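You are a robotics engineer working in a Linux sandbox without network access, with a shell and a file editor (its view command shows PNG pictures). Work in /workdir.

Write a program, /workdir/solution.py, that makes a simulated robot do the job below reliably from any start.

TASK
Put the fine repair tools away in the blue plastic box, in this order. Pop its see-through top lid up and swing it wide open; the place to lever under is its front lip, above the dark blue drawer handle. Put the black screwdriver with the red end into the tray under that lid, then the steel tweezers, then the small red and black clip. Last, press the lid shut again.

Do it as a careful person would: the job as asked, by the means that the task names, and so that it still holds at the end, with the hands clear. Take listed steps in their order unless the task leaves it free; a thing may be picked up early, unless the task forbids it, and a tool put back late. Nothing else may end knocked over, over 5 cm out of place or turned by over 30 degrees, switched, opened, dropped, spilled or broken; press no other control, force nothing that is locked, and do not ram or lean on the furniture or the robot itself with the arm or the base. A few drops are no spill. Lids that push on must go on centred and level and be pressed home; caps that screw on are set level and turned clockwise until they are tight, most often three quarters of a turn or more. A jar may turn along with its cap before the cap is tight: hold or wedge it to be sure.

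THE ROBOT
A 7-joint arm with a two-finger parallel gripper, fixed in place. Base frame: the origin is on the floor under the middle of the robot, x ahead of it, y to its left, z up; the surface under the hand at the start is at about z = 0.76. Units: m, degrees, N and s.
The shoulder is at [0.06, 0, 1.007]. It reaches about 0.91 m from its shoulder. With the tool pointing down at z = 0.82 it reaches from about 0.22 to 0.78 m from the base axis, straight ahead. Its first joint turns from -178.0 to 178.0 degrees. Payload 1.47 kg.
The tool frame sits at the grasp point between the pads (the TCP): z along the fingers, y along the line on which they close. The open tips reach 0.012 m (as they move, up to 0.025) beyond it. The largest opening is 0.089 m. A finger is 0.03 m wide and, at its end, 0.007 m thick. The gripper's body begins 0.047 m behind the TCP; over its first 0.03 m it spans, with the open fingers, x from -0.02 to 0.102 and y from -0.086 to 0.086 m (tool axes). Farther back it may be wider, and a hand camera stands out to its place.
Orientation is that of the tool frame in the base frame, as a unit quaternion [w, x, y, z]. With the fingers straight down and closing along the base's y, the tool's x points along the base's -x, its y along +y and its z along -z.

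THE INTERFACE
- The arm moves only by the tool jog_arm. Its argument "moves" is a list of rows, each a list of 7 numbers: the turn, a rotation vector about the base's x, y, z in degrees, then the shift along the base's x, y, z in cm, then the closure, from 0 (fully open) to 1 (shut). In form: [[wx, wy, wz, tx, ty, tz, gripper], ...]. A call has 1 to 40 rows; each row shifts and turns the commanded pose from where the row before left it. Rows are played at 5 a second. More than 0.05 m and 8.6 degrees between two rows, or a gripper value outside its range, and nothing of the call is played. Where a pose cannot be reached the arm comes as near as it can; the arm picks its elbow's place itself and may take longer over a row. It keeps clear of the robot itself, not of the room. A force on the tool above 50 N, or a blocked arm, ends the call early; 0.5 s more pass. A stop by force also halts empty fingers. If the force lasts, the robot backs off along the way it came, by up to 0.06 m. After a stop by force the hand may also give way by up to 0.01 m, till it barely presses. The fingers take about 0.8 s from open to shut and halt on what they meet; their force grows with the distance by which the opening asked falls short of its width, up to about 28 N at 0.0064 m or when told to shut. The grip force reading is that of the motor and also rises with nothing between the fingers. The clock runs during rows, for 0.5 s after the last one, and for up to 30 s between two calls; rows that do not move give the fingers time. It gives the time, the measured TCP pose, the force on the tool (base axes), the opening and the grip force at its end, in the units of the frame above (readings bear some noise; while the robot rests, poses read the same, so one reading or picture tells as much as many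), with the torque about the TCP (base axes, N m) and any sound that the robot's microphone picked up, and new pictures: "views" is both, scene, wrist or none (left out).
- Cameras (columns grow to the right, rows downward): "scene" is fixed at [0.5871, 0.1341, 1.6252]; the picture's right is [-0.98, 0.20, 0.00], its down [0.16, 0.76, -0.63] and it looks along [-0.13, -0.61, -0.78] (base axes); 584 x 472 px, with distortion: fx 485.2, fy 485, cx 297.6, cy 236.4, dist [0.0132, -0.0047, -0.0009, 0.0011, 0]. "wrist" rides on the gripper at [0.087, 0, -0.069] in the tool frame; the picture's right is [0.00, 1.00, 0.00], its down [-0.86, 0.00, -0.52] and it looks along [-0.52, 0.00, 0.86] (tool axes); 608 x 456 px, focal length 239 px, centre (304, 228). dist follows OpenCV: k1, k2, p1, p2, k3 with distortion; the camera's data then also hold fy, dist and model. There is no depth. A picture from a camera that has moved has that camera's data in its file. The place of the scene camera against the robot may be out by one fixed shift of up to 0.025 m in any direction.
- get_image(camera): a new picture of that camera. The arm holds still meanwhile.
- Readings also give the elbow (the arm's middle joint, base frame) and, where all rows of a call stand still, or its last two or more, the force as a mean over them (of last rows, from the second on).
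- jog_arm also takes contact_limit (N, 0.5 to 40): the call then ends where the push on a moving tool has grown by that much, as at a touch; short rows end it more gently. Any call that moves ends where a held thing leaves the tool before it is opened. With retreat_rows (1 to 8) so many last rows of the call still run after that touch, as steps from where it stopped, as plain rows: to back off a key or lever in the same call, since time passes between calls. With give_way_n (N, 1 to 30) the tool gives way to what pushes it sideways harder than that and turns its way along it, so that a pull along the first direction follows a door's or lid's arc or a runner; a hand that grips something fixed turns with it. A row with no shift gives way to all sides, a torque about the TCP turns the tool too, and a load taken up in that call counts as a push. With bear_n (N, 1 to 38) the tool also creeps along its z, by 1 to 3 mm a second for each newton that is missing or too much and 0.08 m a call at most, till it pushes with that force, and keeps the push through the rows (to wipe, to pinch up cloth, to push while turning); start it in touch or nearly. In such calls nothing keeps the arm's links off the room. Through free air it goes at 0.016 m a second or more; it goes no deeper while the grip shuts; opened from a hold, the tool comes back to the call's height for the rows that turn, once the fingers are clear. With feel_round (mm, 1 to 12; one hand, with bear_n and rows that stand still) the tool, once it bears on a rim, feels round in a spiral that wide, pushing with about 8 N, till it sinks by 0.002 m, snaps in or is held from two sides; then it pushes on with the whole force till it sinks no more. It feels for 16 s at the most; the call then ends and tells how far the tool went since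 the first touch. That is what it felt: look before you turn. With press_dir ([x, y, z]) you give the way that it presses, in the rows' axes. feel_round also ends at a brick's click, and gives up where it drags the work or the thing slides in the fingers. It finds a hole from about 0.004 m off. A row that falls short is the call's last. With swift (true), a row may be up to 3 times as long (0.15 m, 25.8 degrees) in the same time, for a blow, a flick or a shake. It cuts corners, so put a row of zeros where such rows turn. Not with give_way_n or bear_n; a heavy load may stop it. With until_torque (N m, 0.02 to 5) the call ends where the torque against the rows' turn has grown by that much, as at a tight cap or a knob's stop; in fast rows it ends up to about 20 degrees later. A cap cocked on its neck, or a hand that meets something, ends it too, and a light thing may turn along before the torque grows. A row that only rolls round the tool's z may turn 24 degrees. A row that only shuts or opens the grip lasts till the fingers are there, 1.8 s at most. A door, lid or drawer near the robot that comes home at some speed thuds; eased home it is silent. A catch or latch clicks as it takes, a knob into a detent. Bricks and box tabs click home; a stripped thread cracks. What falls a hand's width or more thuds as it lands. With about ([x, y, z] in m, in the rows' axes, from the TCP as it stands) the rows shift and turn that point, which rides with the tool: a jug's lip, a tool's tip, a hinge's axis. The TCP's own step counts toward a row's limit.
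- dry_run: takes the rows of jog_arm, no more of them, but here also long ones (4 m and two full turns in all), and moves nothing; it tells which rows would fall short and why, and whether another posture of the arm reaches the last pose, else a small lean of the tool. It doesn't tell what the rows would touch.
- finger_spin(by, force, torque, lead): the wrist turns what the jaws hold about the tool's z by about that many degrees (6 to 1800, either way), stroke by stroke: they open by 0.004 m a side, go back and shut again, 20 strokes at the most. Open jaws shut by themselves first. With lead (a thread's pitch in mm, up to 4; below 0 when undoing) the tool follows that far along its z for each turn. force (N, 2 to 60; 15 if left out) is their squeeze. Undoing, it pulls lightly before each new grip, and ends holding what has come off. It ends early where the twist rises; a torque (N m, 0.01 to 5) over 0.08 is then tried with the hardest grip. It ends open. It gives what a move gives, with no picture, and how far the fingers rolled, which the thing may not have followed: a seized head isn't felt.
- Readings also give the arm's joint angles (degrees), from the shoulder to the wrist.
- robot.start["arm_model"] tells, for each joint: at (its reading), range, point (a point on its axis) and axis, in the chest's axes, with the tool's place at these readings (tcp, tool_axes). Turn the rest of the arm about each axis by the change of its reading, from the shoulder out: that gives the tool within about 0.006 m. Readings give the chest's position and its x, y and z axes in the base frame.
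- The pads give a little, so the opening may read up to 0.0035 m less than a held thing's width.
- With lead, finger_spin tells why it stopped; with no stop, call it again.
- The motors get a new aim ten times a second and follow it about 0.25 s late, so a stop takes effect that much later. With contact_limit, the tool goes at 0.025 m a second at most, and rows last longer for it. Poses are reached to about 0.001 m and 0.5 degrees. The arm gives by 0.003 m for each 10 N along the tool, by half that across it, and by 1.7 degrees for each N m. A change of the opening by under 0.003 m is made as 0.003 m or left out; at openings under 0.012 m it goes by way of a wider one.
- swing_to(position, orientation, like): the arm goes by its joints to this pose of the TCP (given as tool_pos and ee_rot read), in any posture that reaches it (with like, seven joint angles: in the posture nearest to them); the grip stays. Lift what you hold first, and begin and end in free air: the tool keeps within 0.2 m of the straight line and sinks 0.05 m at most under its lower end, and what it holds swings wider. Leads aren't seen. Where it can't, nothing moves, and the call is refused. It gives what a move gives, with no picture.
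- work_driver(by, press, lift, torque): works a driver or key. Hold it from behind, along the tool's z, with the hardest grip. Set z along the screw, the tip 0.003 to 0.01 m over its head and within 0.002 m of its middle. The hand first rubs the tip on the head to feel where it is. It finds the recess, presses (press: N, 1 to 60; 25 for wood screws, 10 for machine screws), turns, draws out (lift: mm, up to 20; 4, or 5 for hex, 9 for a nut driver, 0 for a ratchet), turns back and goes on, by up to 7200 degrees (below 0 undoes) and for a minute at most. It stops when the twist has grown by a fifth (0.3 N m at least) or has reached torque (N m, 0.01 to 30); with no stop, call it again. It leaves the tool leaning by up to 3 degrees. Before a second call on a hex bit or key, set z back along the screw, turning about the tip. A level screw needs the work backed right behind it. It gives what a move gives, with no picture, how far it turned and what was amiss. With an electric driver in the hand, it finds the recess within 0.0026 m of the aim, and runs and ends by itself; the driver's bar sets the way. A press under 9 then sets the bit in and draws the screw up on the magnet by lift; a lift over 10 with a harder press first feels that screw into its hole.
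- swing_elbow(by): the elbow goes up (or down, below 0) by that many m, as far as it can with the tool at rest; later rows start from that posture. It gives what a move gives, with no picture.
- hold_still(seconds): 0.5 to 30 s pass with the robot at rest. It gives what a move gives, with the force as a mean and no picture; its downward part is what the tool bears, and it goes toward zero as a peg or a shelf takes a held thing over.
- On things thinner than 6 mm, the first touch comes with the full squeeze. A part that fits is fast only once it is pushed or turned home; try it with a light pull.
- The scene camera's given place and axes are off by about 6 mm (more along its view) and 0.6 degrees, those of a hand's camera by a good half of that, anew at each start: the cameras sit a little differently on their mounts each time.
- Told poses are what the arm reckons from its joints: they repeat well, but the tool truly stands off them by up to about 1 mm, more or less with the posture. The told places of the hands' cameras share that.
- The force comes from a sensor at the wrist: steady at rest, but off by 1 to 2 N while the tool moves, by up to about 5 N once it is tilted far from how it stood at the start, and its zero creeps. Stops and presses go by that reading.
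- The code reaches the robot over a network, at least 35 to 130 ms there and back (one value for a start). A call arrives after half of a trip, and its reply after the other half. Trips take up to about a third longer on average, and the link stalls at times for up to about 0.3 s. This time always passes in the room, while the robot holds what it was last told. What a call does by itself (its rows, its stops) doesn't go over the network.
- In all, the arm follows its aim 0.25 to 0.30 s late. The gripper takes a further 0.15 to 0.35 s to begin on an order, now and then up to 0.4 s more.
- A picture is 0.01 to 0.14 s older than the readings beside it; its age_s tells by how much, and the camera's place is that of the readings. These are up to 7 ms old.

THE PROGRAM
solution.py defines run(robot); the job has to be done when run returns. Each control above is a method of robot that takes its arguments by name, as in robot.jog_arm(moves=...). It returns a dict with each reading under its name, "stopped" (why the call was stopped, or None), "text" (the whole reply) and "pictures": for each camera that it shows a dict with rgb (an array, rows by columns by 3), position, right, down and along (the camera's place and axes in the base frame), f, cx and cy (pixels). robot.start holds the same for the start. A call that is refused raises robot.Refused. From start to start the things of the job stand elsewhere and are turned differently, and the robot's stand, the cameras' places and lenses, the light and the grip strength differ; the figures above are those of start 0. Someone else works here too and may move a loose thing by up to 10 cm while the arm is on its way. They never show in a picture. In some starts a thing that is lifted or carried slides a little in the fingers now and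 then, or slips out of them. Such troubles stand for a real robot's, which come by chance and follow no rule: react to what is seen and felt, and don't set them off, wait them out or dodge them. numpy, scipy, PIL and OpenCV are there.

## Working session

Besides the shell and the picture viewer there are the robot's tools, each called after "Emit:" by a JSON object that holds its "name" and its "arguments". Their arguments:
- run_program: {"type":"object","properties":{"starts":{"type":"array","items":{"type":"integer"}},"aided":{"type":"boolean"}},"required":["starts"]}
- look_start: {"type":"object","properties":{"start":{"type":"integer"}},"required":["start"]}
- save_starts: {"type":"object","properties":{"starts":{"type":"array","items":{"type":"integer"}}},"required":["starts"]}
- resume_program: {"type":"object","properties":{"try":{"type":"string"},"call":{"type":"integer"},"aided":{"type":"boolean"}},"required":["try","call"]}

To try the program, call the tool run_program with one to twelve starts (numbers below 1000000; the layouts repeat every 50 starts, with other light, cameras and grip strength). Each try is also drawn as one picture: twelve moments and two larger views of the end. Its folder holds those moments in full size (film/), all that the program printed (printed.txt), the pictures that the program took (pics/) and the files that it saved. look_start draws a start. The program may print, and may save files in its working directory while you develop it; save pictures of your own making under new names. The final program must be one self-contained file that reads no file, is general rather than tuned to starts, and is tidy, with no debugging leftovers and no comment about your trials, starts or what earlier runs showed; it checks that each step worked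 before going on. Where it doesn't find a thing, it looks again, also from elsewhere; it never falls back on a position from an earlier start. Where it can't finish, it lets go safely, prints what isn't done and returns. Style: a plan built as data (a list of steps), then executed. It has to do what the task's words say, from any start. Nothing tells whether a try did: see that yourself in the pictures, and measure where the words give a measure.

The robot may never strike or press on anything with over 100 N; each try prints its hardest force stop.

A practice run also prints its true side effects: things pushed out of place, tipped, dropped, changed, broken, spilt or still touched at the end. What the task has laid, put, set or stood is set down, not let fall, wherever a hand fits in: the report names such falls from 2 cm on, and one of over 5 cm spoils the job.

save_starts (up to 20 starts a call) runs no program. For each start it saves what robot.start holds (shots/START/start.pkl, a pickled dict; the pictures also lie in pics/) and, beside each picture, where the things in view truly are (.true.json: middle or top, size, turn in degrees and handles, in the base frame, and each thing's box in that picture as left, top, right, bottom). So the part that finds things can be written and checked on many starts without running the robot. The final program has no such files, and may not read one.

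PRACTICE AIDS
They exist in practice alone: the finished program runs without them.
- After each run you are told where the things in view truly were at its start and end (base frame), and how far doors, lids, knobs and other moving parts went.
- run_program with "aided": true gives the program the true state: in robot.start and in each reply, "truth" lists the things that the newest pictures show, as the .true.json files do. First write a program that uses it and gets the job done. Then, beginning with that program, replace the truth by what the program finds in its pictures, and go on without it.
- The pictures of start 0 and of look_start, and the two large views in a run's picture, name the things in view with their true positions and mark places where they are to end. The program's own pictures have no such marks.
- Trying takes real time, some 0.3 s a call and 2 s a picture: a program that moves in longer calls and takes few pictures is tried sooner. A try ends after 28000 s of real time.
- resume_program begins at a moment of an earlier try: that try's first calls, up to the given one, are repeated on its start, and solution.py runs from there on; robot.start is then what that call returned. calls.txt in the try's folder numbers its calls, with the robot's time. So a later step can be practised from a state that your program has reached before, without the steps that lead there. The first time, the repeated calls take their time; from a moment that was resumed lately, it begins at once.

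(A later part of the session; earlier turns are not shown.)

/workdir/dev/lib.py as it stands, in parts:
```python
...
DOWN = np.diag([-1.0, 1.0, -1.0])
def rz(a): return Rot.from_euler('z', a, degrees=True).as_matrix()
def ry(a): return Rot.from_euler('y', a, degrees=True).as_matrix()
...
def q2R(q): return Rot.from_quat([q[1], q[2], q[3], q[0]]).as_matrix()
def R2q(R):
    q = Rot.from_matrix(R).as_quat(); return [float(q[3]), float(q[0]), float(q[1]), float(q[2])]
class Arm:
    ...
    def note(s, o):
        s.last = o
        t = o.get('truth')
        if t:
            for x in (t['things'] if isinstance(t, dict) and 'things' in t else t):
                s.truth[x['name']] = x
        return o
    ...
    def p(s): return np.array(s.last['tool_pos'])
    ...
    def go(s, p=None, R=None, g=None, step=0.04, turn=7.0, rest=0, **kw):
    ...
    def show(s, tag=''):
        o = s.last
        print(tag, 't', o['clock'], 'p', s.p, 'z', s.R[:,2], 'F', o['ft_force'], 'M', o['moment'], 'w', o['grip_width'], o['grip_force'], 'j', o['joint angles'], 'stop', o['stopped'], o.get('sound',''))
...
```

View /workdir/runs/003_start0/film.png

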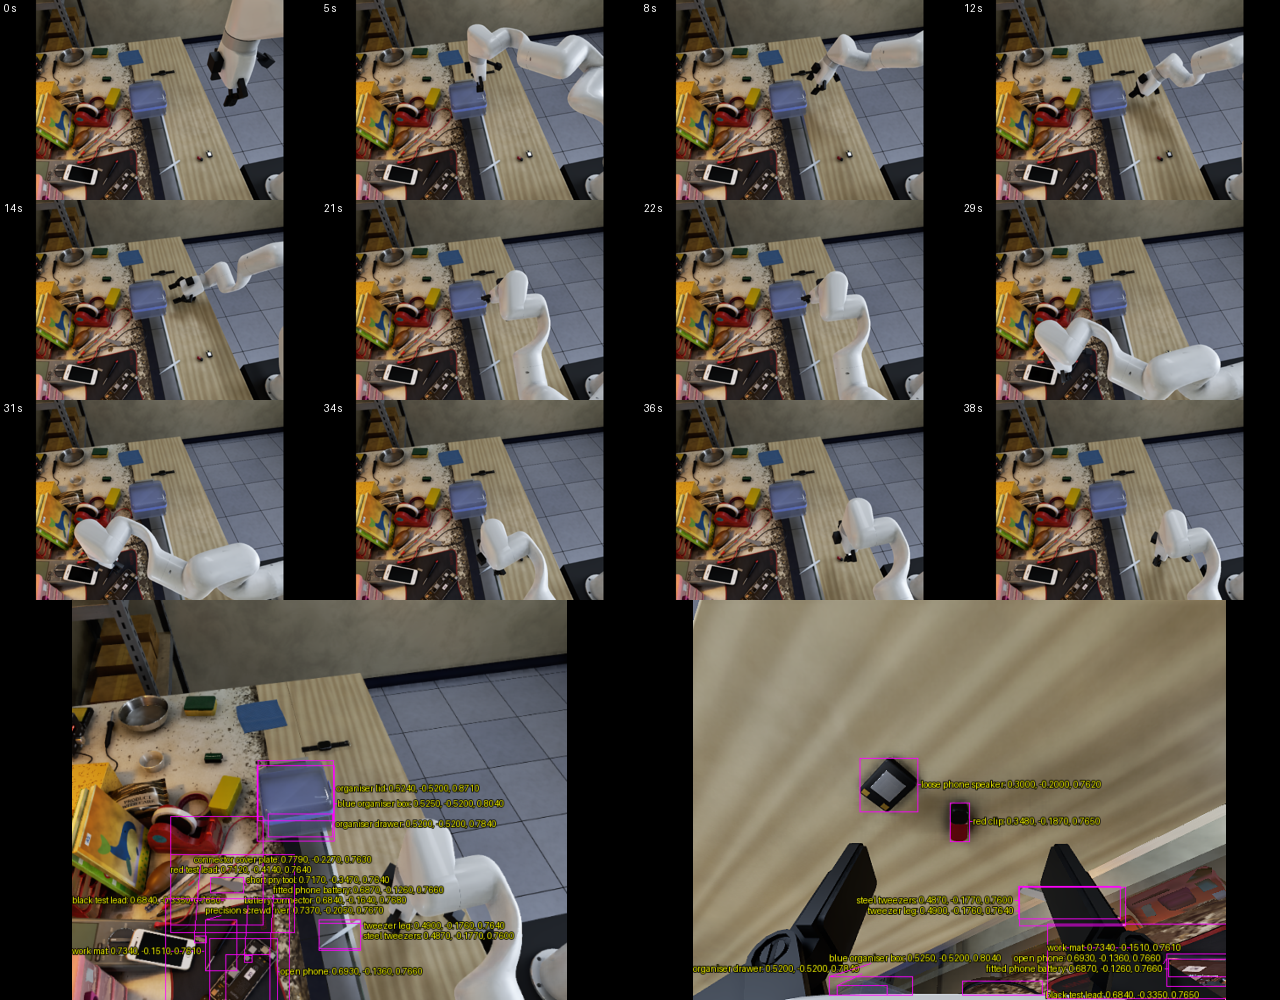

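```bash
cd /workdir; cat > dev/mont.py <<'EOF'
import sys
from PIL import Image, ImageDraw
def mont(files, out, cols=3, scale=1.0, crop=None):
    ims=[Image.open(f).convert('RGB') for f in files]
    if crop: ims=[i.crop(crop) for i in ims]
    ims=[i.resize((int(i.width*scale),int(i.height*scale)),Image.LANCZOS) for i in ims]
    W=max(i.width for i in ims);H=max(i.height for i in ims)
    o=Image.new('RGB',(W*min(cols,len(ims)),H*((len(ims)+cols-1)//cols)))
    for k,m in enumerate(ims):
        ImageDraw.Draw(m).text((3,3),'/'.join(files[k].split('/')[-3:]),fill=(255,255,0))
        o.paste(m,((k%cols)*W,(k//cols)*H))
    o.save(out)
if __name__=='__main__':
    a=sys.argv[1:]; crop=None
    if a[3].count(',')==3: crop=tuple(map(int,a.pop(3).split(',')))
    mont(a[3:],a[0],int(a[1]),float(a[2]),crop)
EOF
P=runs/003_start0/pics; python3 dev/mont.py v/a.png 3 1 $P/00[1-6]_wrist.png;  python3 dev/mont.py v/b.png 3 1 $P/01[3-8]_wrist.png
```

```text
(no output)
```

View /workdir/v/a.png

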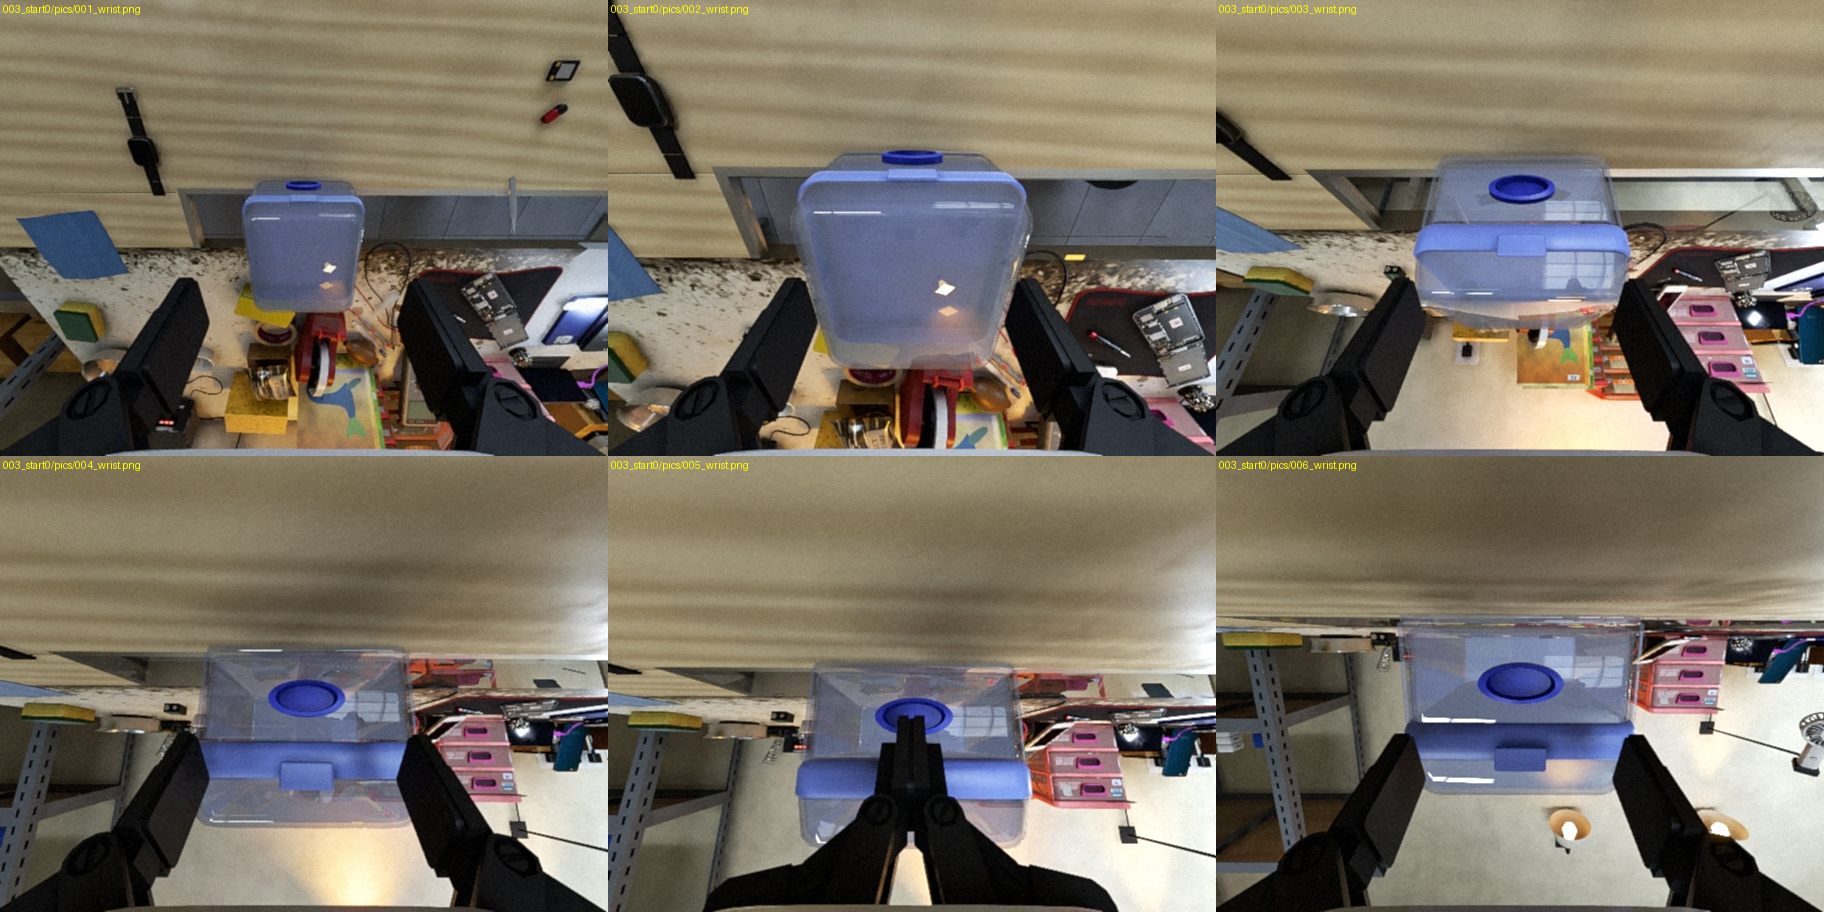

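View /workdir/v/b.png

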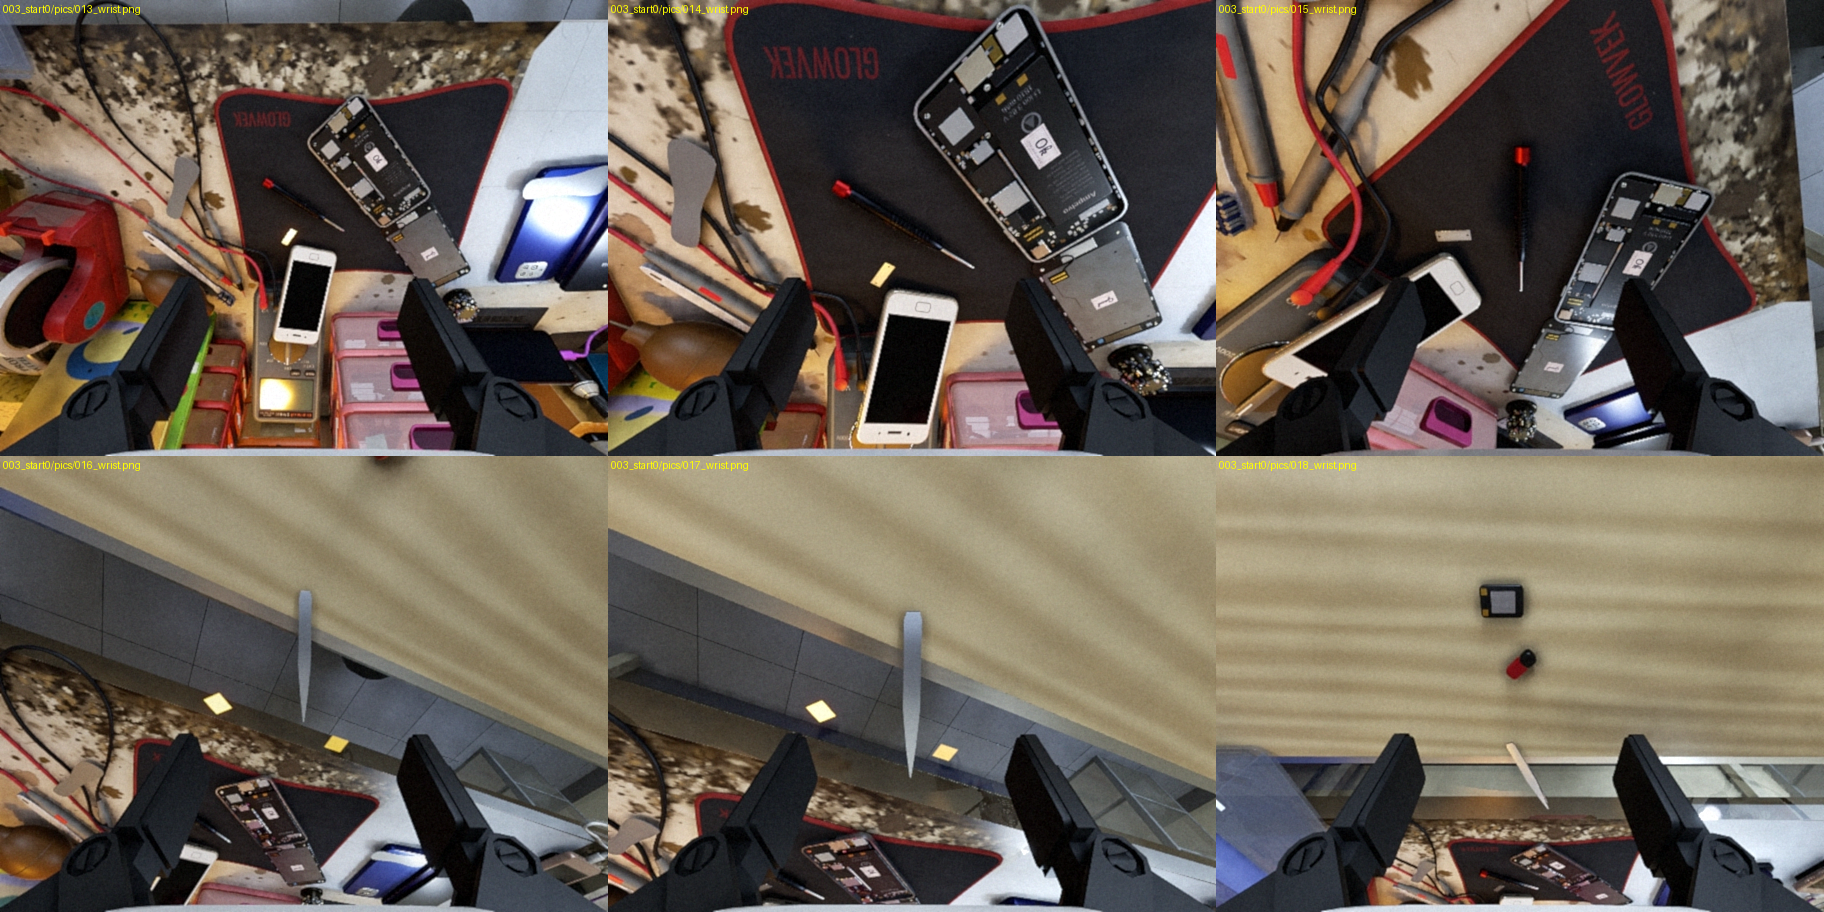

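```bash
cd /workdir; P=runs/003_start0/pics; python3 dev/mont.py v/a.png 2 6 230,140,380,220 $P/002_wrist.png; python3 dev/mont.py v/b.png 2 6 230,165,380,265 $P/003_wrist.png; python3 dev/mont.py v/c.png 2 6 230,200,380,345 $P/004_wrist.png $P/006_wrist.png; python3 -c "
from PIL import Image
a,b,c=[Image.open(f'v/{n}.png') for n in 'abc']
o=Image.new('RGB',(1800,600+870));o.paste(a,(0,0));o.paste(b,(900,0));o.paste(c,(0,600));o.save('v/d.png')"
```

```text
(no output)
```

View /workdir/v/d.png

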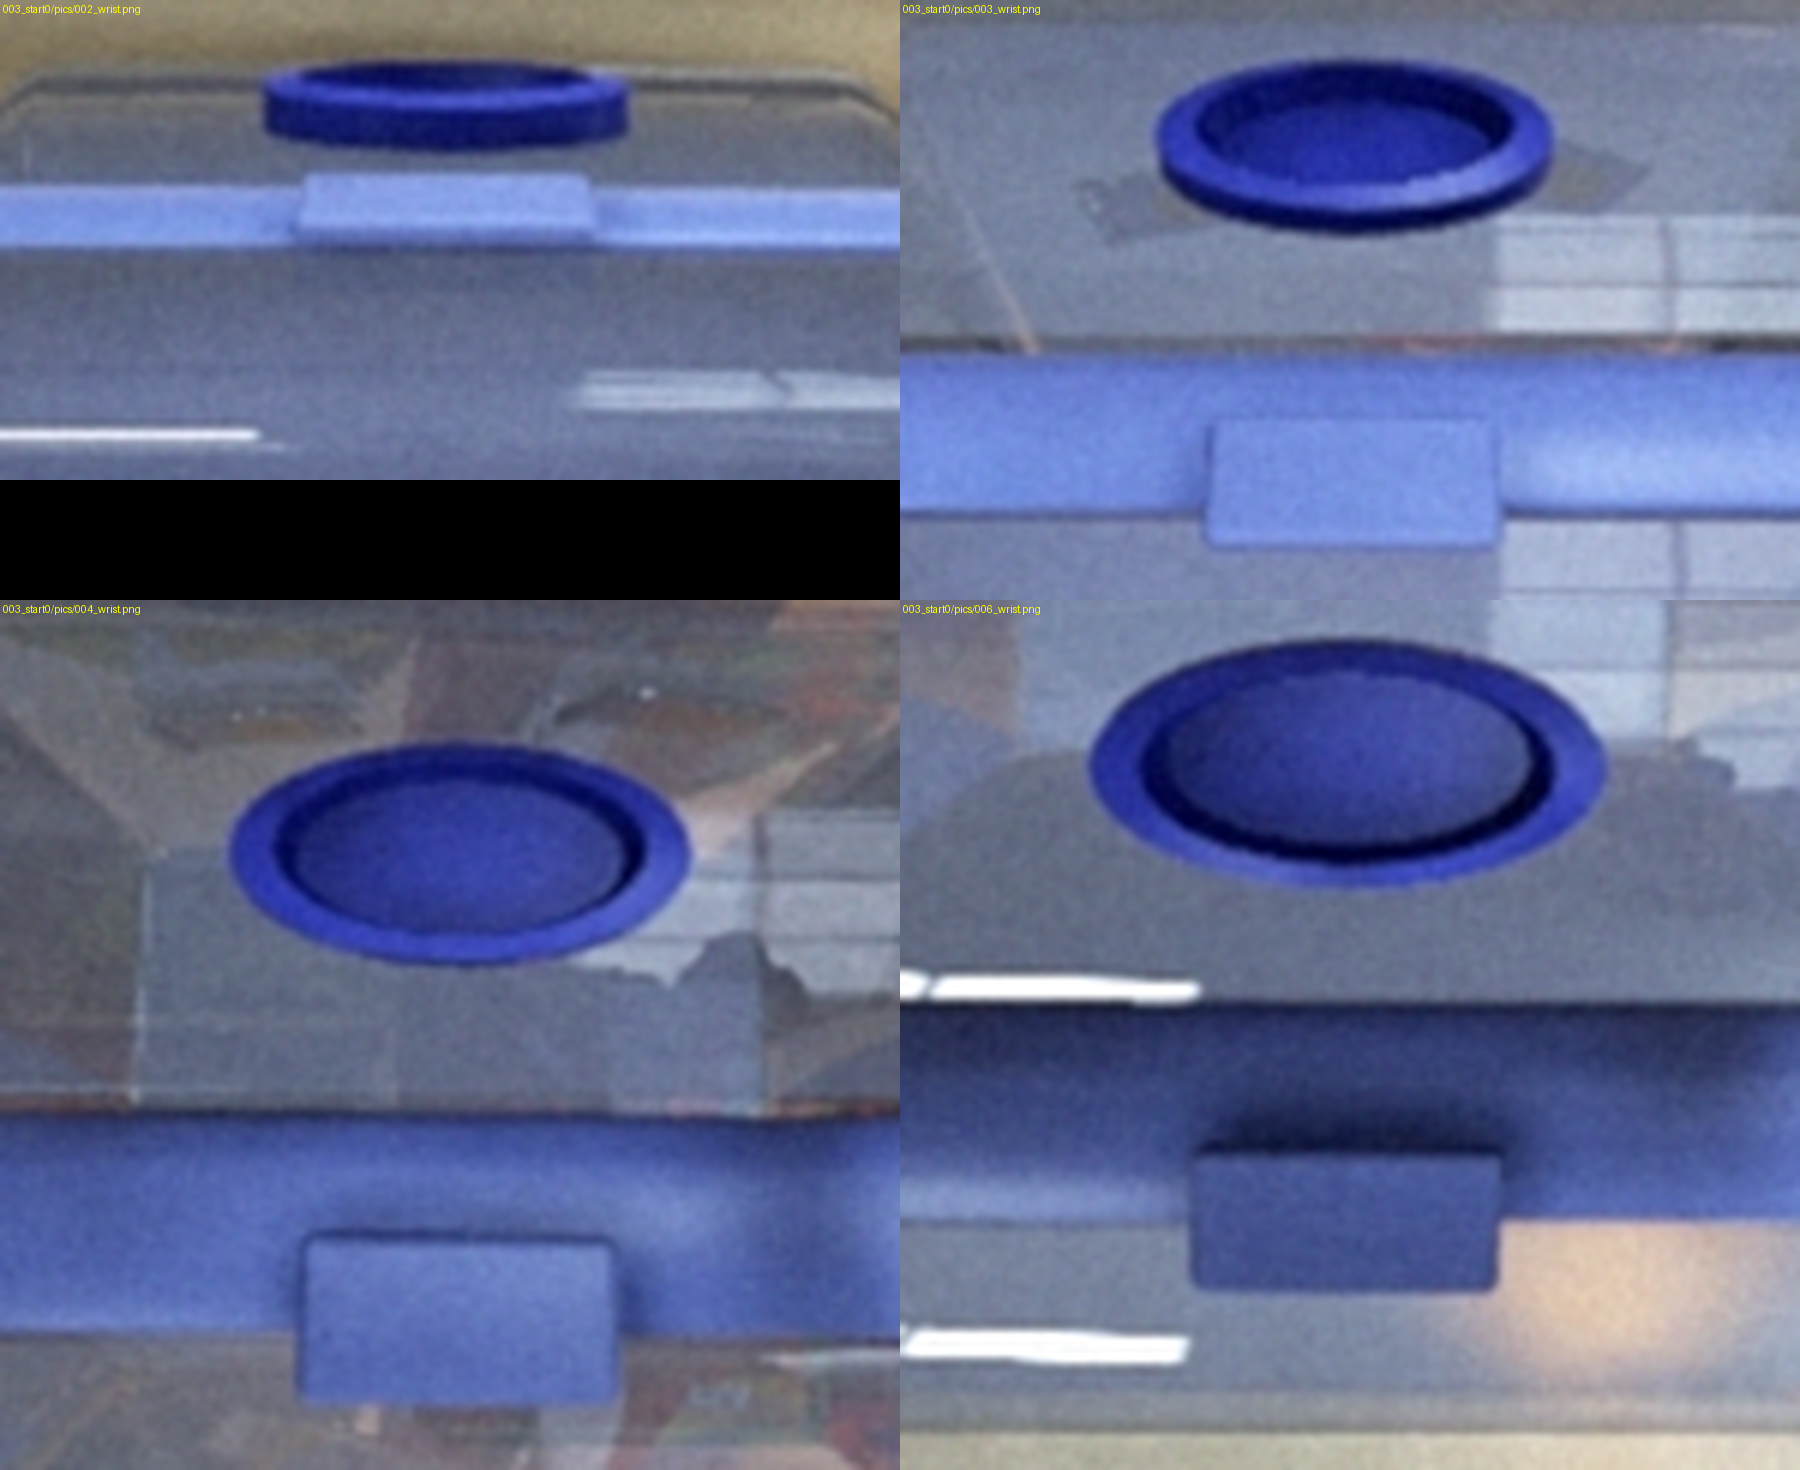

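```bash
cd /workdir; cat > dev/geo.py <<'EOF'
import json, numpy as np, cv2
np.set_printoptions(precision=4,suppress=True,linewidth=200)
def load(f):
    c=json.load(open(f.replace('.png','.json')))
    c={k:(np.array(v) if isinstance(v,list) else v) for k,v in c.items()}
    c['rgb']=cv2.imread(f)[:,:,::-1].copy(); return c
def ray(c,u,v):
    d=c['along']+c['right']*(u-c['cx'])/c['f']+c['down']*(v-c['cy'])/c['f']; return d/np.linalg.norm(d)
def proj(c,P):
    d=np.asarray(P)-c['position']; z=d@c['along']
    return np.stack([c['cx']+c['f']*(d@c['right'])/z,c['cy']+c['f']*(d@c['down'])/z],-1)
def tri(obs):
    A=np.zeros((3,3));b=np.zeros(3)
    for c,u,v in obs:
        d=ray(c,u,v);M=np.eye(3)-np.outer(d,d);A+=M;b+=M@c['position']
    P=np.linalg.solve(A,b); return P,[np.round(proj(c,P)-(u,v),1).tolist() for c,u,v in obs]
EOF
python3 -c "
import sys; sys.path.insert(0,'dev')
from geo import *
C=[load(f'runs/003_start0/pics/00{i}_wrist.png') for i in (2,3,4,6)]
off=[(0,0,230,140),(900,0,230,165),(0,600,230,200),(900,600,230,200)]
def T(name,pts):
    print(name,*tri([(c,(p[0]-o[0])/6+o[2]-.5,(p[1]-o[1])/6+o[3]-.5) for c,o,p in zip(C,off,pts) if p]))
T('tab bl',[(305,175),(1213,420),(305,1240),(1195,1155)])
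T('tab br',[(588,175),(1496,420),(612,1240),(1500,1155)])
T('tab tl',[(298,232),(1205,547),(298,1402),(1192,1290)])
T('tab tr',[(597,232),(1502,547),(618,1402),(1497,1290)])
T('rim top',[(447,247),(1354,515),(458,1337),(1345,1220)])
T('rim bot',[None,(1354,352),(458,1118),(1345,1005)])
T('oval l',[(263,92),(1155,135),(230,855),(1090,765)])
T('oval r',[(630,92),(1555,135),(692,855),(1607,768)])
T('oval top',[(447,108),(1355,208),(460,967),(1348,887)])
T('oval bot',[(447,62),(1355,58),(460,742),(1348,638)])
"

```

```text
tab bl [ 0.4337 -0.5348  0.8396] [[0.5, 0.7], [0.0, -0.6], [-0.1, -0.6], [-0.5, 1.1]]
tab br [ 0.4337 -0.5031  0.8396] [[0.0, 0.7], [-0.2, -0.7], [0.3, -0.5], [-0.1, 1.0]]
tab tl [ 0.4346 -0.535   0.8551] [[-0.6, 0.2], [0.0, -0.0], [0.2, -0.8], [0.4, 0.7]]
tab tr [ 0.4345 -0.5031  0.855 ] [[0.6, 0.2], [-0.2, -0.0], [-0.2, -0.7], [-0.2, 0.6]]
rim top [ 0.4385 -0.519   0.8494] [[0.1, 0.5], [-0.1, -0.3], [-0.0, -0.9], [0.0, 1.0]]
rim bot [ 0.4426 -0.519   0.8267] [[0.0, 0.7], [-0.0, -1.8], [0.0, 1.2]]
oval l [ 0.4345 -0.5442  0.799 ] [[0.2, 0.4], [0.1, 0.1], [-0.3, -1.4], [-0.1, 1.4]]
oval r [ 0.4343 -0.4936  0.7991] [[0.4, 0.3], [0.1, -0.1], [-0.0, -1.0], [-0.7, 1.1]]
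oval top [ 0.4334 -0.5189  0.8112] [[0.2, 0.4], [-0.0, 0.1], [-0.0, -1.5], [-0.3, 1.4]]
oval bot [ 0.4336 -0.5189  0.7865] [[0.2, 0.7], [0.1, -0.5], [-0.0, -1.2], [-0.4, 1.6]]
```

```bash
cd /workdir; cat >> dev/lib.py <<'EOF'
class Kin:
    def __init__(s, start):
        m = start['arm_model']; c = np.array(start['chest position'])
        s.q0 = np.array(m['at']); s.lim = np.array(m['range'])
        s.pt = np.array(m['point']) + c; s.ax = np.array(m['axis']); s.ax /= np.linalg.norm(s.ax, axis=1)[:, None]
        s.p0 = np.array(m['tcp']) + c; s.R0 = q2R(start['ee_rot'])
    def fk(s, q):
        R, t = np.eye(3), np.zeros(3); pts, axs = [], []
        for k in range(7):
            pts.append(R @ s.pt[k] + t); axs.append(R @ s.ax[k])
            Q = cv2.Rodrigues(s.ax[k] * np.radians(q[k] - s.q0[k]))[0]
            t = t + R @ (s.pt[k] - Q @ s.pt[k]); R = R @ Q
        return R @ s.p0 + t, R @ s.R0, np.array(pts), np.array(axs)
    def ik(s, p, R, q=None):
        if q is None:
            a = np.degrees(np.arctan2(p[1], p[0] - s.pt[0][0]))
            yaw = np.degrees(np.arctan2(-R[1, 0], -R[0, 0]))
            q = np.array([a, 30, 0, 80, 0, 70, (a - yaw) % 360 - 180])
        q = np.array(q, float)
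        for it in range(80):
            pp, RR, pts, axs = s.fk(q)
            e = np.r_[p - pp, 0.3 * Rot.from_matrix(R @ RR.T).as_rotvec()]
            J = np.r_[np.cross(axs, pp - pts).T, 0.3 * axs.T]
            Ji = J.T @ np.linalg.inv(J @ J.T + 1e-4 * np.eye(6))
            n = np.zeros(7); n[2] = -0.3 * np.radians(q[2])
            dq = np.degrees(Ji @ e + (n - Ji @ J @ n) * (it < 50))
            q = np.clip(q + dq * min(1, 15 / (np.abs(dq).max() + 1e-9)), s.lim[:, 0], s.lim[:, 1])
        return q, np.linalg.norm(e)
def lid_R(pitch): return ry(-pitch) @ rz(90) @ DOWN
EOF
python3 -c "
exec(open('dev/lib.py').read())
k=Kin(pickle.load(open('shots/0/start.pkl','rb')))
np.set_printoptions(precision=1)
for bx,by in ((0.525,-0.42),(0.525,-0.52),(0.575,-0.57)):
  print(bx,by)
  H=np.array([bx+0.087,by,0.848])
  for ang,pitch in ((0,90),(0,80),(0,70),(30,70),(60,60),(60,45),(95,60),(95,45),(95,30),(95,15)):
    tip=H+ry(ang)@np.array([-0.174,0,-0.01]); R=lid_R(pitch)
    p=tip-R@np.array([0,0.0444,0.012])
    q,e=k.ik(p,R); print(ang,pitch,p*100,q,round(e,4),k.fk(q)[2][4]*100)
"

```

```text
0.525 -0.42
0 90 [ 42.6 -42.   88.2] [-73.   30.8   0.  124.8 105.6  83.1 -66.5] 0.0 [ 17.9 -39.   95.2]
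0 80 [ 43.4 -42.   88.4] [-69.6  24.9   0.  125.4 103.   71.3 -60.6] 0.0 [ 20.2 -38.3  99.2]
0 70 [ 44.2 -42.   88.4] [-65.5  20.7   0.  124.6  98.4  59.8 -53.1] 0.0 [ 23.1 -37.4 102.5]
30 70 [ 46.  -42.   97.2] [-62.9  10.8   0.  123.3  93.6  57.  -40.2] 0.0 [ 24.5 -36.2 110.3]
60 60 [ 52.8 -42.  103.8] [-52.7   9.8   0.  110.9  76.8  45.  -14.9] 0.0 [ 32.4 -34.7 117.8]
60 45 [ 53.9 -42.  103.4] [-49.3  12.2   0.  104.   51.3  43.4   8.5] 0.0 [ 35.7 -34.5 120. ]
95 60 [ 62.9 -42.  106.7] [-43.9  20.5   0.   93.8  71.7  39.3  -2.5] 0.0 [ 41.7 -34.4 119.3]
95 45 [ 64.  -42.  106.2] [-42.3  24.8   0.   83.7  43.4  43.9  23. ] 0.0 [ 44.4 -35.  121.6]
95 30 [ 65.  -42.  105.5] [-40.7  33.8   0.   65.3  22.3  59.2  41.5] 0.0 [ 48.2 -36.3 124.3]
95 15 [ 65.7 -42.  104.5] [-39.5  58.9   7.3  18.6   2.5  90.2  54.1] 0.0101 [ 52.7 -37.  126.4]
0.525 -0.52
0 90 [ 42.6 -52.   88.2] [-76.   42.7   0.  103.3 101.7  82.2 -56.8] 0.0 [ 17.9 -47.8  94.6]
0 80 [ 43.4 -52.   88.4] [-73.4  37.7   0.  104.2  96.9  71.9 -51.5] 0.0 [ 20.1 -47.3  98.5]
0 70 [ 44.2 -52.   88.4] [-70.1  34.1   0.  103.8  90.5  62.1 -44.4] 0.0 [ 22.8 -46.6 101.8]
30 70 [ 46.  -52.   97.2] [-68.2  25.9   0.  102.5  86.6  60.9 -33.6] 0.0 [ 24.3 -45.7 109.6]
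60 60 [ 52.8 -52.  103.8] [-59.6  25.4   0.   89.8  70.5  52.4 -10.2] 0.0 [ 32.1 -44.5 117.3]
60 45 [ 53.9 -52.  103.4] [-56.4  28.4   0.   81.   47.7  52.8   9.7] 0.0 [ 35.6 -44.5 119.9]
95 60 [ 62.9 -52.  106.7] [-51.5  36.6   0.   70.2  64.6  48.7   3.6] 0.0 [ 41.3 -44.4 118.6]
95 45 [ 64.  -52.  106.2] [-49.7  44.2   0.   53.2  40.   57.   25.6] 0.0 [ 44.2 -45.1 121.3]
95 30 [ 65.  -52.  105.5] [-51.   61.6  19.9  20.    2.6  77.   45.6] 0.0208 [ 46.8 -45.1 123.2]
95 15 [ 65.7 -52.  104.5] [-45.9  60.4   9.9  20.    0.6  85.6  48.7] 0.0619 [ 49.3 -42.3 124.1]
0.575 -0.57
0 90 [ 47.6 -57.   88.2] [-72.   52.    0.   86.6 103.7  78.2 -50. ] 0.0 [ 22.9 -52.1  94. ]
0 80 [ 48.4 -57.   88.4] [-69.8  47.7   0.   87.2  97.2  68.7 -44.4] 0.0 [ 25.  -51.6  97.9]
0 70 [ 49.2 -57.   88.4] [-67.1  44.8   0.   86.3  88.9  59.9 -36.7] 0.0 [ 27.5 -50.9 101.1]
30 70 [ 51.  -57.   97.2] [-65.4  37.8   0.   84.5  84.7  59.1 -26.5] 0.0 [ 29.  -50.2 108.8]
60 60 [ 57.8 -57.  103.8] [-58.3  40.7   0.   67.3  65.6  54.   -1.2] 0.0 [ 36.5 -49.4 116.3]
60 45 [ 58.9 -57.  103.4] [-55.9  47.4   0.   51.5  42.6  59.9  19.1] 0.0 [ 39.7 -49.8 119. ]
95 60 [ 67.9 -57.  106.7] [-58.4  65.8  30.2  26.6  23.1  52.8  27. ] 0.004 [ 44.7 -49.8 115.9]
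95 45 [ 69.  -57.  106.2] [-54.7  66.7  31.7  20.    2.4  63.2  40.4] 0.0411 [ 46.1 -47.8 118.6]
95 30 [ 70.  -57.  105.5] [-50.2  64.   19.8  20.    0.8  71.8  45.9] 0.0788 [ 47.9 -45.2 120.7]
95 15 [ 70.7 -57.  104.5] [-45.6  62.5   9.2  20.    0.4  80.6  48.5] 0.1179 [ 50.  -42.7 121.8]
```

```bash
cd /workdir; cat > dev/e2.py <<'EOF'
def run(robot):
    a = Arm(robot); k = Kin(robot.start)
    lid = a.truth['organiser lid']; H = np.array(lid['pivot'])
    TIP = np.array([0, 0.0444, 0.012])
    def at(dx, dz, pitch=80):
        R = lid_R(pitch); return H + [dx, 0, dz] - R @ TIP, R
    def st(tag):
        a.show(tag); t = a.truth
        print('    tip', a.p + a.R @ TIP - H, 'lid', t['organiser lid']['now'], t['organiser lid']['pivot'], t.get('blue organiser box'))
    p, R = at(-0.22, 0.10)
    q, e = k.ik(p, R)
    a.note(robot.swing_to(position=list(map(float,p)), orientation=R2q(R), like=list(map(float,q)))); a.show('swing')
    a.go(*at(-0.20, -0.013), views='both', rest=2); st('front')
    a.go(*at(-0.182, -0.013), views='both', rest=2); st('near')
    for dx in (-0.179, -0.177, -0.176, -0.175, -0.174, -0.173):
        a.go(*at(dx, -0.013), rest=3, views='wrist'); st(f'dx {dx}')
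    for dz in (-0.011, -0.009, -0.008, -0.007, -0.006, -0.005,-0.004,-0.002, 0, 0.003, 0.006, 0.01):
        o=a.go(*at(-0.174, dz), rest=3, views='both'); st(f'dz {dz}')
        if 'sound' in o['text'] or 'hear' in o['text']: print(o['text'])
EOF
cat dev/lib.py dev/e2.py > solution.py
```

```text
(no output)
```

Emit:
{"name": "run_program", "arguments": {"starts": [0], "aided": true}}

```text
start 0: the program ran to its end; ended at 36 s after 21 calls; force stops 0; side effects: none; picture: runs/004_start0/film.png
truly, at the start (base frame, m): organiser lid middle [0.524, -0.52, 0.871], turned to -0.0 degrees (shut 0.0, open 95.0); precision screwdriver middle [0.737, -0.205, 0.767], turned 55.0 degrees; organiser top tray top [0.525, -0.52, 0.829], turned -92.0 degrees; steel tweezers middle [0.487, -0.177, 0.76], turned 24.0 degrees; red clip middle [0.348, -0.187, 0.765], turned -44.0 degrees
truly, at the end (base frame, m): organiser lid middle [0.528, -0.52, 0.882], turned to 7.4 degrees (shut 0.0, open 95.0); precision screwdriver middle [0.737, -0.205, 0.767], turned 55.0 degrees; organiser top tray top [0.525, -0.52, 0.829], turned -92.0 degrees; steel tweezers middle [0.487, -0.177, 0.76], turned 24.0 degrees; red clip middle [0.348, -0.187, 0.765], turned -44.0 degrees; sim tray middle [0.479, -0.489, 0.772], turned -117.0 degrees; blue organiser box middle [0.525, -0.52, 0.804], turned -90.0 degrees; sim tray middle [0.487, -0.55, 0.772], turned -76.0 degrees; organiser drawer middle [0.521, -0.52, 0.784], slid to 0.0 (shut 0.0, open 0.117); inner tail strap middle [0.433, -0.75, 0.761], turned to 0.0 degrees (shut 0.0, open 80.0); smart watch middle [0.4, -0.75, 0.765], turned -90.0 degrees; outer tail strap middle [0.458, -0.75, 0.761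], turned to -0.0 degrees (shut 0.0, open 80.0); inner buckle strap middle [0.367, -0.75, 0.761], turned to 0.0 degrees (shut 0.0, open 80.0); yellow box lid middle [0.7, -0.596, 0.799], turned to -0.0 degrees (shut 0.0, open 110.0); yellow parts box middle [0.7, -0.596, 0.778], turned -113.0 degrees; red test lead middle [0.712, -0.414, 0.764]
truly, parts that move: organiser lid turns from 0 (shut) to 95 (open) degrees: -0 at the start, -0 to 7.4 on the way, 7.4 at the end; organiser drawer slides from 0 (shut) to 117 (open) mm: 0 at the start, 0 to 0 on the way, 0 at the end; inner buckle strap turns from 0 (shut) to 80 (open) degrees: 0 at the start, 0 to 0 on the way, 0 at the end; inner tail strap turns from 0 (shut) to 80 (open) degrees: 0 at the start, 0 to 0 on the way, 0 at the end; outer buckle strap turns from 0 (shut) to 80 (open) degrees: -0 at the start, -0 to -0 on the way, -0 at the end; outer tail strap turns from 0 (shut) to 80 (open) degrees: -0 at the start, -0 to -0 on the way, -0 at the end; yellow box lid turns from 0 (shut) to 110 (open) degrees: -0 at the start, -0 to -0 on the way, -0 at the end
525, -0.52, 0.804], 'size': [0.154, 0.174, 0.088], 'yaw': -90.0, 'tilt': 0, 'foot_top_z': [0.76, 0.848]}
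dz -0.004 t 27.9 p [ 0.4335 -0.5197  0.8912] z [ 0.9854  0.0026 -0.1704] F [-0.8, 0.0, -0.8] M [-0.02, -0.08, -0.12] w 0.0888 0.1 j [-73.6, 36.9, 0.2, 104.3, 96.5, 72.1, -51.0] stop None 
    tip [-0.1742  0.0001 -0.0026] lid 2.7 [0.612, -0.52, 0.848] {'name': 'blue organiser box', 'centre': [0.525, -0.52, 0.804], 'size': [0.154, 0.174, 0.088], 'yaw': -90.0, 'tilt': 0, 'foot_top_z': [0.76, 0.848]}
dz -0.002 t 29.4 p [ 0.4346 -0.5198  0.8913] z [ 0.9838 -0.0033 -0.1793] F [-1.0, 0.2, -0.9] M [-0.05, -0.03, -0.11] w 0.0888 0.0 j [-73.3, 36.5, 0.1, 104.6, 96.7, 71.3, -50.3] stop None 
    tip [-0.1736  0.0005 -0.0025] lid 2.7 [0.612, -0.52, 0.848] {'name': 'blue organiser box', 'centre': [0.525, -0.52, 0.804], 'size': [0.154, 0.174, 0.088], 'yaw': -90.0, 'tilt': 0, 'foot_top_z': [0.76, 0.848]}
dz 0 t 31.7 p [ 0.4337 -0.5203  0.893 ] z [ 0.985  -0.0052 -0.1723] F [0.0, -0.1, -0.4] M [-0.05, -0.09, -0.11] w 0.0888 0.5 j [-73.5, 36.5, 0.2, 104.7, 96.9, 71.6, -50.9] stop None 
    tip [-0.1741 -0.0005 -0.0008] lid 3.2 [0.612, -0.52, 0.848] {'name': 'blue organiser box', 'centre': [0.525, -0.52, 0.804], 'size': [0.154, 0.174, 0.088], 'yaw': -90.0, 'tilt': 0, 'foot_top_z': [0.76, 0.848]}
dz 0.003 t 33.2 p [ 0.434  -0.5197  0.8973] z [ 0.985   0.0027 -0.1723] F [-0.5, -0.2, 0.1] M [-0.04, -0.07, -0.08] w 0.0888 0.0 j [-73.5, 36.1, 0.1, 104.5, 96.3, 72.0, -50.4] stop None 
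    tip [-0.1738  0.0002  0.0035] lid 4.7 [0.612, -0.52, 0.848] {'name': 'blue organiser box', 'centre': [0.525, -0.52, 0.804], 'size': [0.154, 0.174, 0.088], 'yaw': -90.0, 'tilt': 0, 'foot_top_z': [0.76, 0.848]}
dz 0.006 t 34.7 p [ 0.4338 -0.5196  0.899 ] z [ 0.9854  0.0036 -0.1703] F [-0.5, 0.1, -0.3] M [-0.04, -0.07, -0.1] w 0.0888 0.0 j [-73.5, 36.0, 0.1, 104.4, 96.2, 72.1, -49.7] stop None 
    tip [-0.1739  0.0007  0.0052] lid 5.2 [0.612, -0.52, 0.848] {'name': 'blue organiser box', 'centre': [0.525, -0.52, 0.804], 'size': [0.154, 0.174, 0.088], 'yaw': -90.0, 'tilt': 0, 'foot_top_z': [0.76, 0.848]}
dz 0.01 t 36.2 p [ 0.4335 -0.5208  0.9045] z [ 0.9842 -0.0005 -0.1773] F [-0.3, 0.1, 0.1] M [-0.04, -0.07, -0.11] w 0.0888 0.0 j [-73.3, 35.1, 0.0, 104.7, 96.2, 71.5, -49.6] stop None 
    tip [-0.1746 -0.0011  0.0107] lid 7.4 [0.612, -0.52, 0.848] {'name': 'blue organiser box', 'centre': [0.525, -0.52, 0.804], 'size': [0.154, 0.174, 0.088], 'yaw': -90.0, 'tilt': 0, 'foot_top_z': [0.76, 0.848]}
```

```bash
cd /workdir; cut -c1-150 runs/004_start0/printed.txt | sed 's/z \[[^]]*\]//; s/{.*//' | head -50;  P=runs/004_start0/pics; ls $P | grep png | tr '\n' ' '; python3 dev/mont.py v/a.png 3 1 $P/003_wrist.png $P/009_wrist.png $P/021_wrist.png $P/003_scene.png $P/010_scene.png $P/021_scene.png
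```

```text
swing t 4.5 p [ 0.3878 -0.5205  0.9938]  F [-0.3, 0.1, 0.1] M [-0.04, -0.06, -0.13] w 0.0888 0.1 j [-77.0, 23.5, -1.9, 108.
front t 6.2 p [ 0.4075 -0.5195  0.8803]  F [-0.3, 0.0, 0.3] M [-0.04, -0.04, -0.12] w 0.0888 0.1 j [-75.7, 37.1, -0.8, 105.
    tip [-0.2003  0.0003 -0.0135] lid -0.0 [0.612, -0.52, 0.848] 
near t 7.5 p [ 0.4263 -0.52    0.8812]  F [-0.3, 0.0, 0.3] M [-0.04, -0.03, -0.11] w 0.0888 0.0 j [-74.2, 37.8, 0.0, 104.5,
    tip [-0.1815 -0.0002 -0.0126] lid -0.0 [0.612, -0.52, 0.848] 
dx -0.179 t 9.1 p [ 0.4286 -0.5195  0.8806]  F [-0.4, 0.0, 0.3] M [-0.04, -0.03, -0.11] w 0.0888 0.0 j [-74.1, 38.0, 0.1, 1
    tip [-0.1791  0.0007 -0.0132] lid -0.0 [0.612, -0.52, 0.848] 
dx -0.177 t 10.6 p [ 0.4319 -0.5204  0.881 ]  F [-0.4, 0.1, 0.2] M [-0.04, -0.06, -0.11] w 0.0888 0.1 j [-73.6, 37.8, 0.1, 
    tip [-0.1763 -0.0005 -0.0128] lid -0.0 [0.612, -0.52, 0.848] 
dx -0.176 t 12.1 p [ 0.4318 -0.5204  0.881 ]  F [-0.3, 0.0, 0.1] M [-0.04, -0.06, -0.1] w 0.0888 0.0 j [-73.8, 38.2, 0.2, 1
    tip [-0.1759 -0.0002 -0.0128] lid -0.0 [0.612, -0.52, 0.848] 
dx -0.175 t 13.5 p [ 0.432  -0.5193  0.8807]  F [-0.3, -0.1, 0.2] M [-0.04, -0.05, -0.09] w 0.0888 0.0 j [-73.7, 37.9, 0.2,
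    tip [-0.1758  0.0005 -0.0131] lid -0.0 [0.612, -0.52, 0.848] 
dx -0.174 t 15.1 p [ 0.4341 -0.52    0.8807]  F [-0.3, 0.0, 0.3] M [-0.05, -0.05, -0.11] w 0.0888 0.0 j [-73.6, 38.1, 0.3, 
    tip [-0.1737 -0.0002 -0.0131] lid -0.0 [0.612, -0.52, 0.848] 
dx -0.173 t 16.6 p [ 0.4351 -0.5202  0.881 ]  F [-0.4, 0.1, 0.2] M [-0.06, -0.05, -0.12] w 0.0888 0.0 j [-73.3, 37.8, 0.3, 
    tip [-0.1731  0.0001 -0.0128] lid -0.0 [0.612, -0.52, 0.848] 
dz -0.011 t 18.1 p [ 0.4339 -0.5198  0.8824]  F [-0.3, 0.0, 0.2] M [-0.05, -0.04, -0.1] w 0.0888 0.0 j [-73.6, 37.9, 0.2, 1
    tip [-0.1739  0.     -0.0114] lid -0.0 [0.612, -0.52, 0.848] 
dz -0.009 t 19.6 p [ 0.4339 -0.5199  0.8843]  F [-0.5, -0.1, -1.3] M [-0.03, -0.02, -0.1] w 0.0888 0.1 j [-73.6, 37.6, 0.2,
    tip [-0.174   0.     -0.0095] lid 0.4 [0.612, -0.52, 0.848] 
dz -0.008 t 21.1 p [ 0.4337 -0.5208  0.8861]  F [0.0, 0.0, -1.9] M [-0.07, -0.12, -0.1] w 0.0888 0.3 j [-73.6, 37.7, 0.2, 1
    tip [-0.174  -0.0005 -0.0077] lid 0.8 [0.612, -0.52, 0.848] 
dz -0.007 t 22.6 p [ 0.434  -0.52    0.8869]  F [-0.9, -0.5, -1.3] M [-0.05, -0.05, -0.12] w 0.0888 0.2 j [-73.3, 37.1, 0.1
    tip [-0.1743  0.     -0.0069] lid 1.2 [0.612, -0.52, 0.848] 
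dz -0.006 t 24.1 p [ 0.4341 -0.5194  0.8877]  F [-0.7, 0.0, -1.4] M [-0.02, -0.05, -0.12] w 0.0888 0.1 j [-73.6, 37.3, 0.2,
    tip [-0.1737  0.0005 -0.0061] lid 1.2 [0.612, -0.52, 0.848] 
dz -0.005 t 25.6 p [ 0.4336 -0.5206  0.8887]  F [-0.6, 0.3, -1.3] M [-0.02, -0.07, -0.11] w 0.0888 0.1 j [-73.6, 37.4, 0.2,
    tip [-0.1741 -0.0006 -0.0051] lid 1.8 [0.612, -0.52, 0.848] 
dz -0.004 t 27.9 p [ 0.4335 -0.5197  0.8912]  F [-0.8, 0.0, -0.8] M [-0.02, -0.08, -0.12] w 0.0888 0.1 j [-73.6, 36.9, 0.2,
    tip [-0.1742  0.0001 -0.0026] lid 2.7 [0.612, -0.52, 0.848] 
dz -0.002 t 29.4 p [ 0.4346 -0.5198  0.8913]  F [-1.0, 0.2, -0.9] M [-0.05, -0.03, -0.11] w 0.0888 0.0 j [-73.3, 36.5, 0.1,
    tip [-0.1736  0.0005 -0.0025] lid 2.7 [0.612, -0.52, 0.848] 
dz 0 t 31.7 p [ 0.4337 -0.5203  0.893 ]  F [0.0, -0.1, -0.4] M [-0.05, -0.09, -0.11] w 0.0888 0.5 j [-73.5, 36.5, 0.2, 104.
    tip [-0.1741 -0.0005 -0.0008] lid 3.2 [0.612, -0.52, 0.848] 
dz 0.003 t 33.2 p [ 0.434  -0.5197  0.8973]  F [-0.5, -0.2, 0.1] M [-0.04, -0.07, -0.08] w 0.0888 0.0 j [-73.5, 36.1, 0.1, 
    tip [-0.1738  0.0002  0.0035] lid 4.7 [0.612, -0.52, 0.848] 
dz 0.006 t 34.7 p [ 0.4338 -0.5196  0.899 ]  F [-0.5, 0.1, -0.3] M [-0.04, -0.07, -0.1] w 0.0888 0.0 j [-73.5, 36.0, 0.1, 1
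    tip [-0.1739  0.0007  0.0052] lid 5.2 [0.612, -0.52, 0.848] 
dz 0.01 t 36.2 p [ 0.4335 -0.5208  0.9045]  F [-0.3, 0.1, 0.1] M [-0.04, -0.07, -0.11] w 0.0888 0.0 j [-73.3, 35.1, 0.0, 10
    tip [-0.1746 -0.0011  0.0107] lid 7.4 [0.612, -0.52, 0.848] 
000_scene.png 000_wrist.png 002_scene.png 002_wrist.png 003_scene.png 003_wrist.png 004_wrist.png 005_wrist.png 006_wrist.png 007_wrist.png 009_wrist.png 010_wrist.png 011_scene.png 011_wrist.png 012_scene.png 012_wrist.png 013_scene.png 013_wrist.png 014_scene.png 014_wrist.png 015_scene.png 015_wrist.png 016_scene.png 016_wrist.png 017_scene.png 017_wrist.png 018_scene.png 018_wrist.png 019_scene.png 019_wrist.png 020_scene.png 020_wrist.png 021_scene.png 021_wrist.png 022_scene.png 022_wrist.png Traceback (most recent call last):
  File "/workdir/dev/mont.py", line 16, in <module>
    mont(a[3:],a[0],int(a[1]),float(a[2]),crop)
    ~~~~^^^^^^^^^^^^^^^^^^^^^^^^^^^^^^^^^^^^^^^
  File "/workdir/dev/mont.py", line 4, in mont
    ims=[Image.open(f).convert('RGB') for f in files]
         ~~~~~~~~~~^^^
    fp = builtins.open(filename, "rb")
FileNotFoundError: [Errno 2] No such file or directory: 'runs/004_start0/pics/010_scene.png'
```

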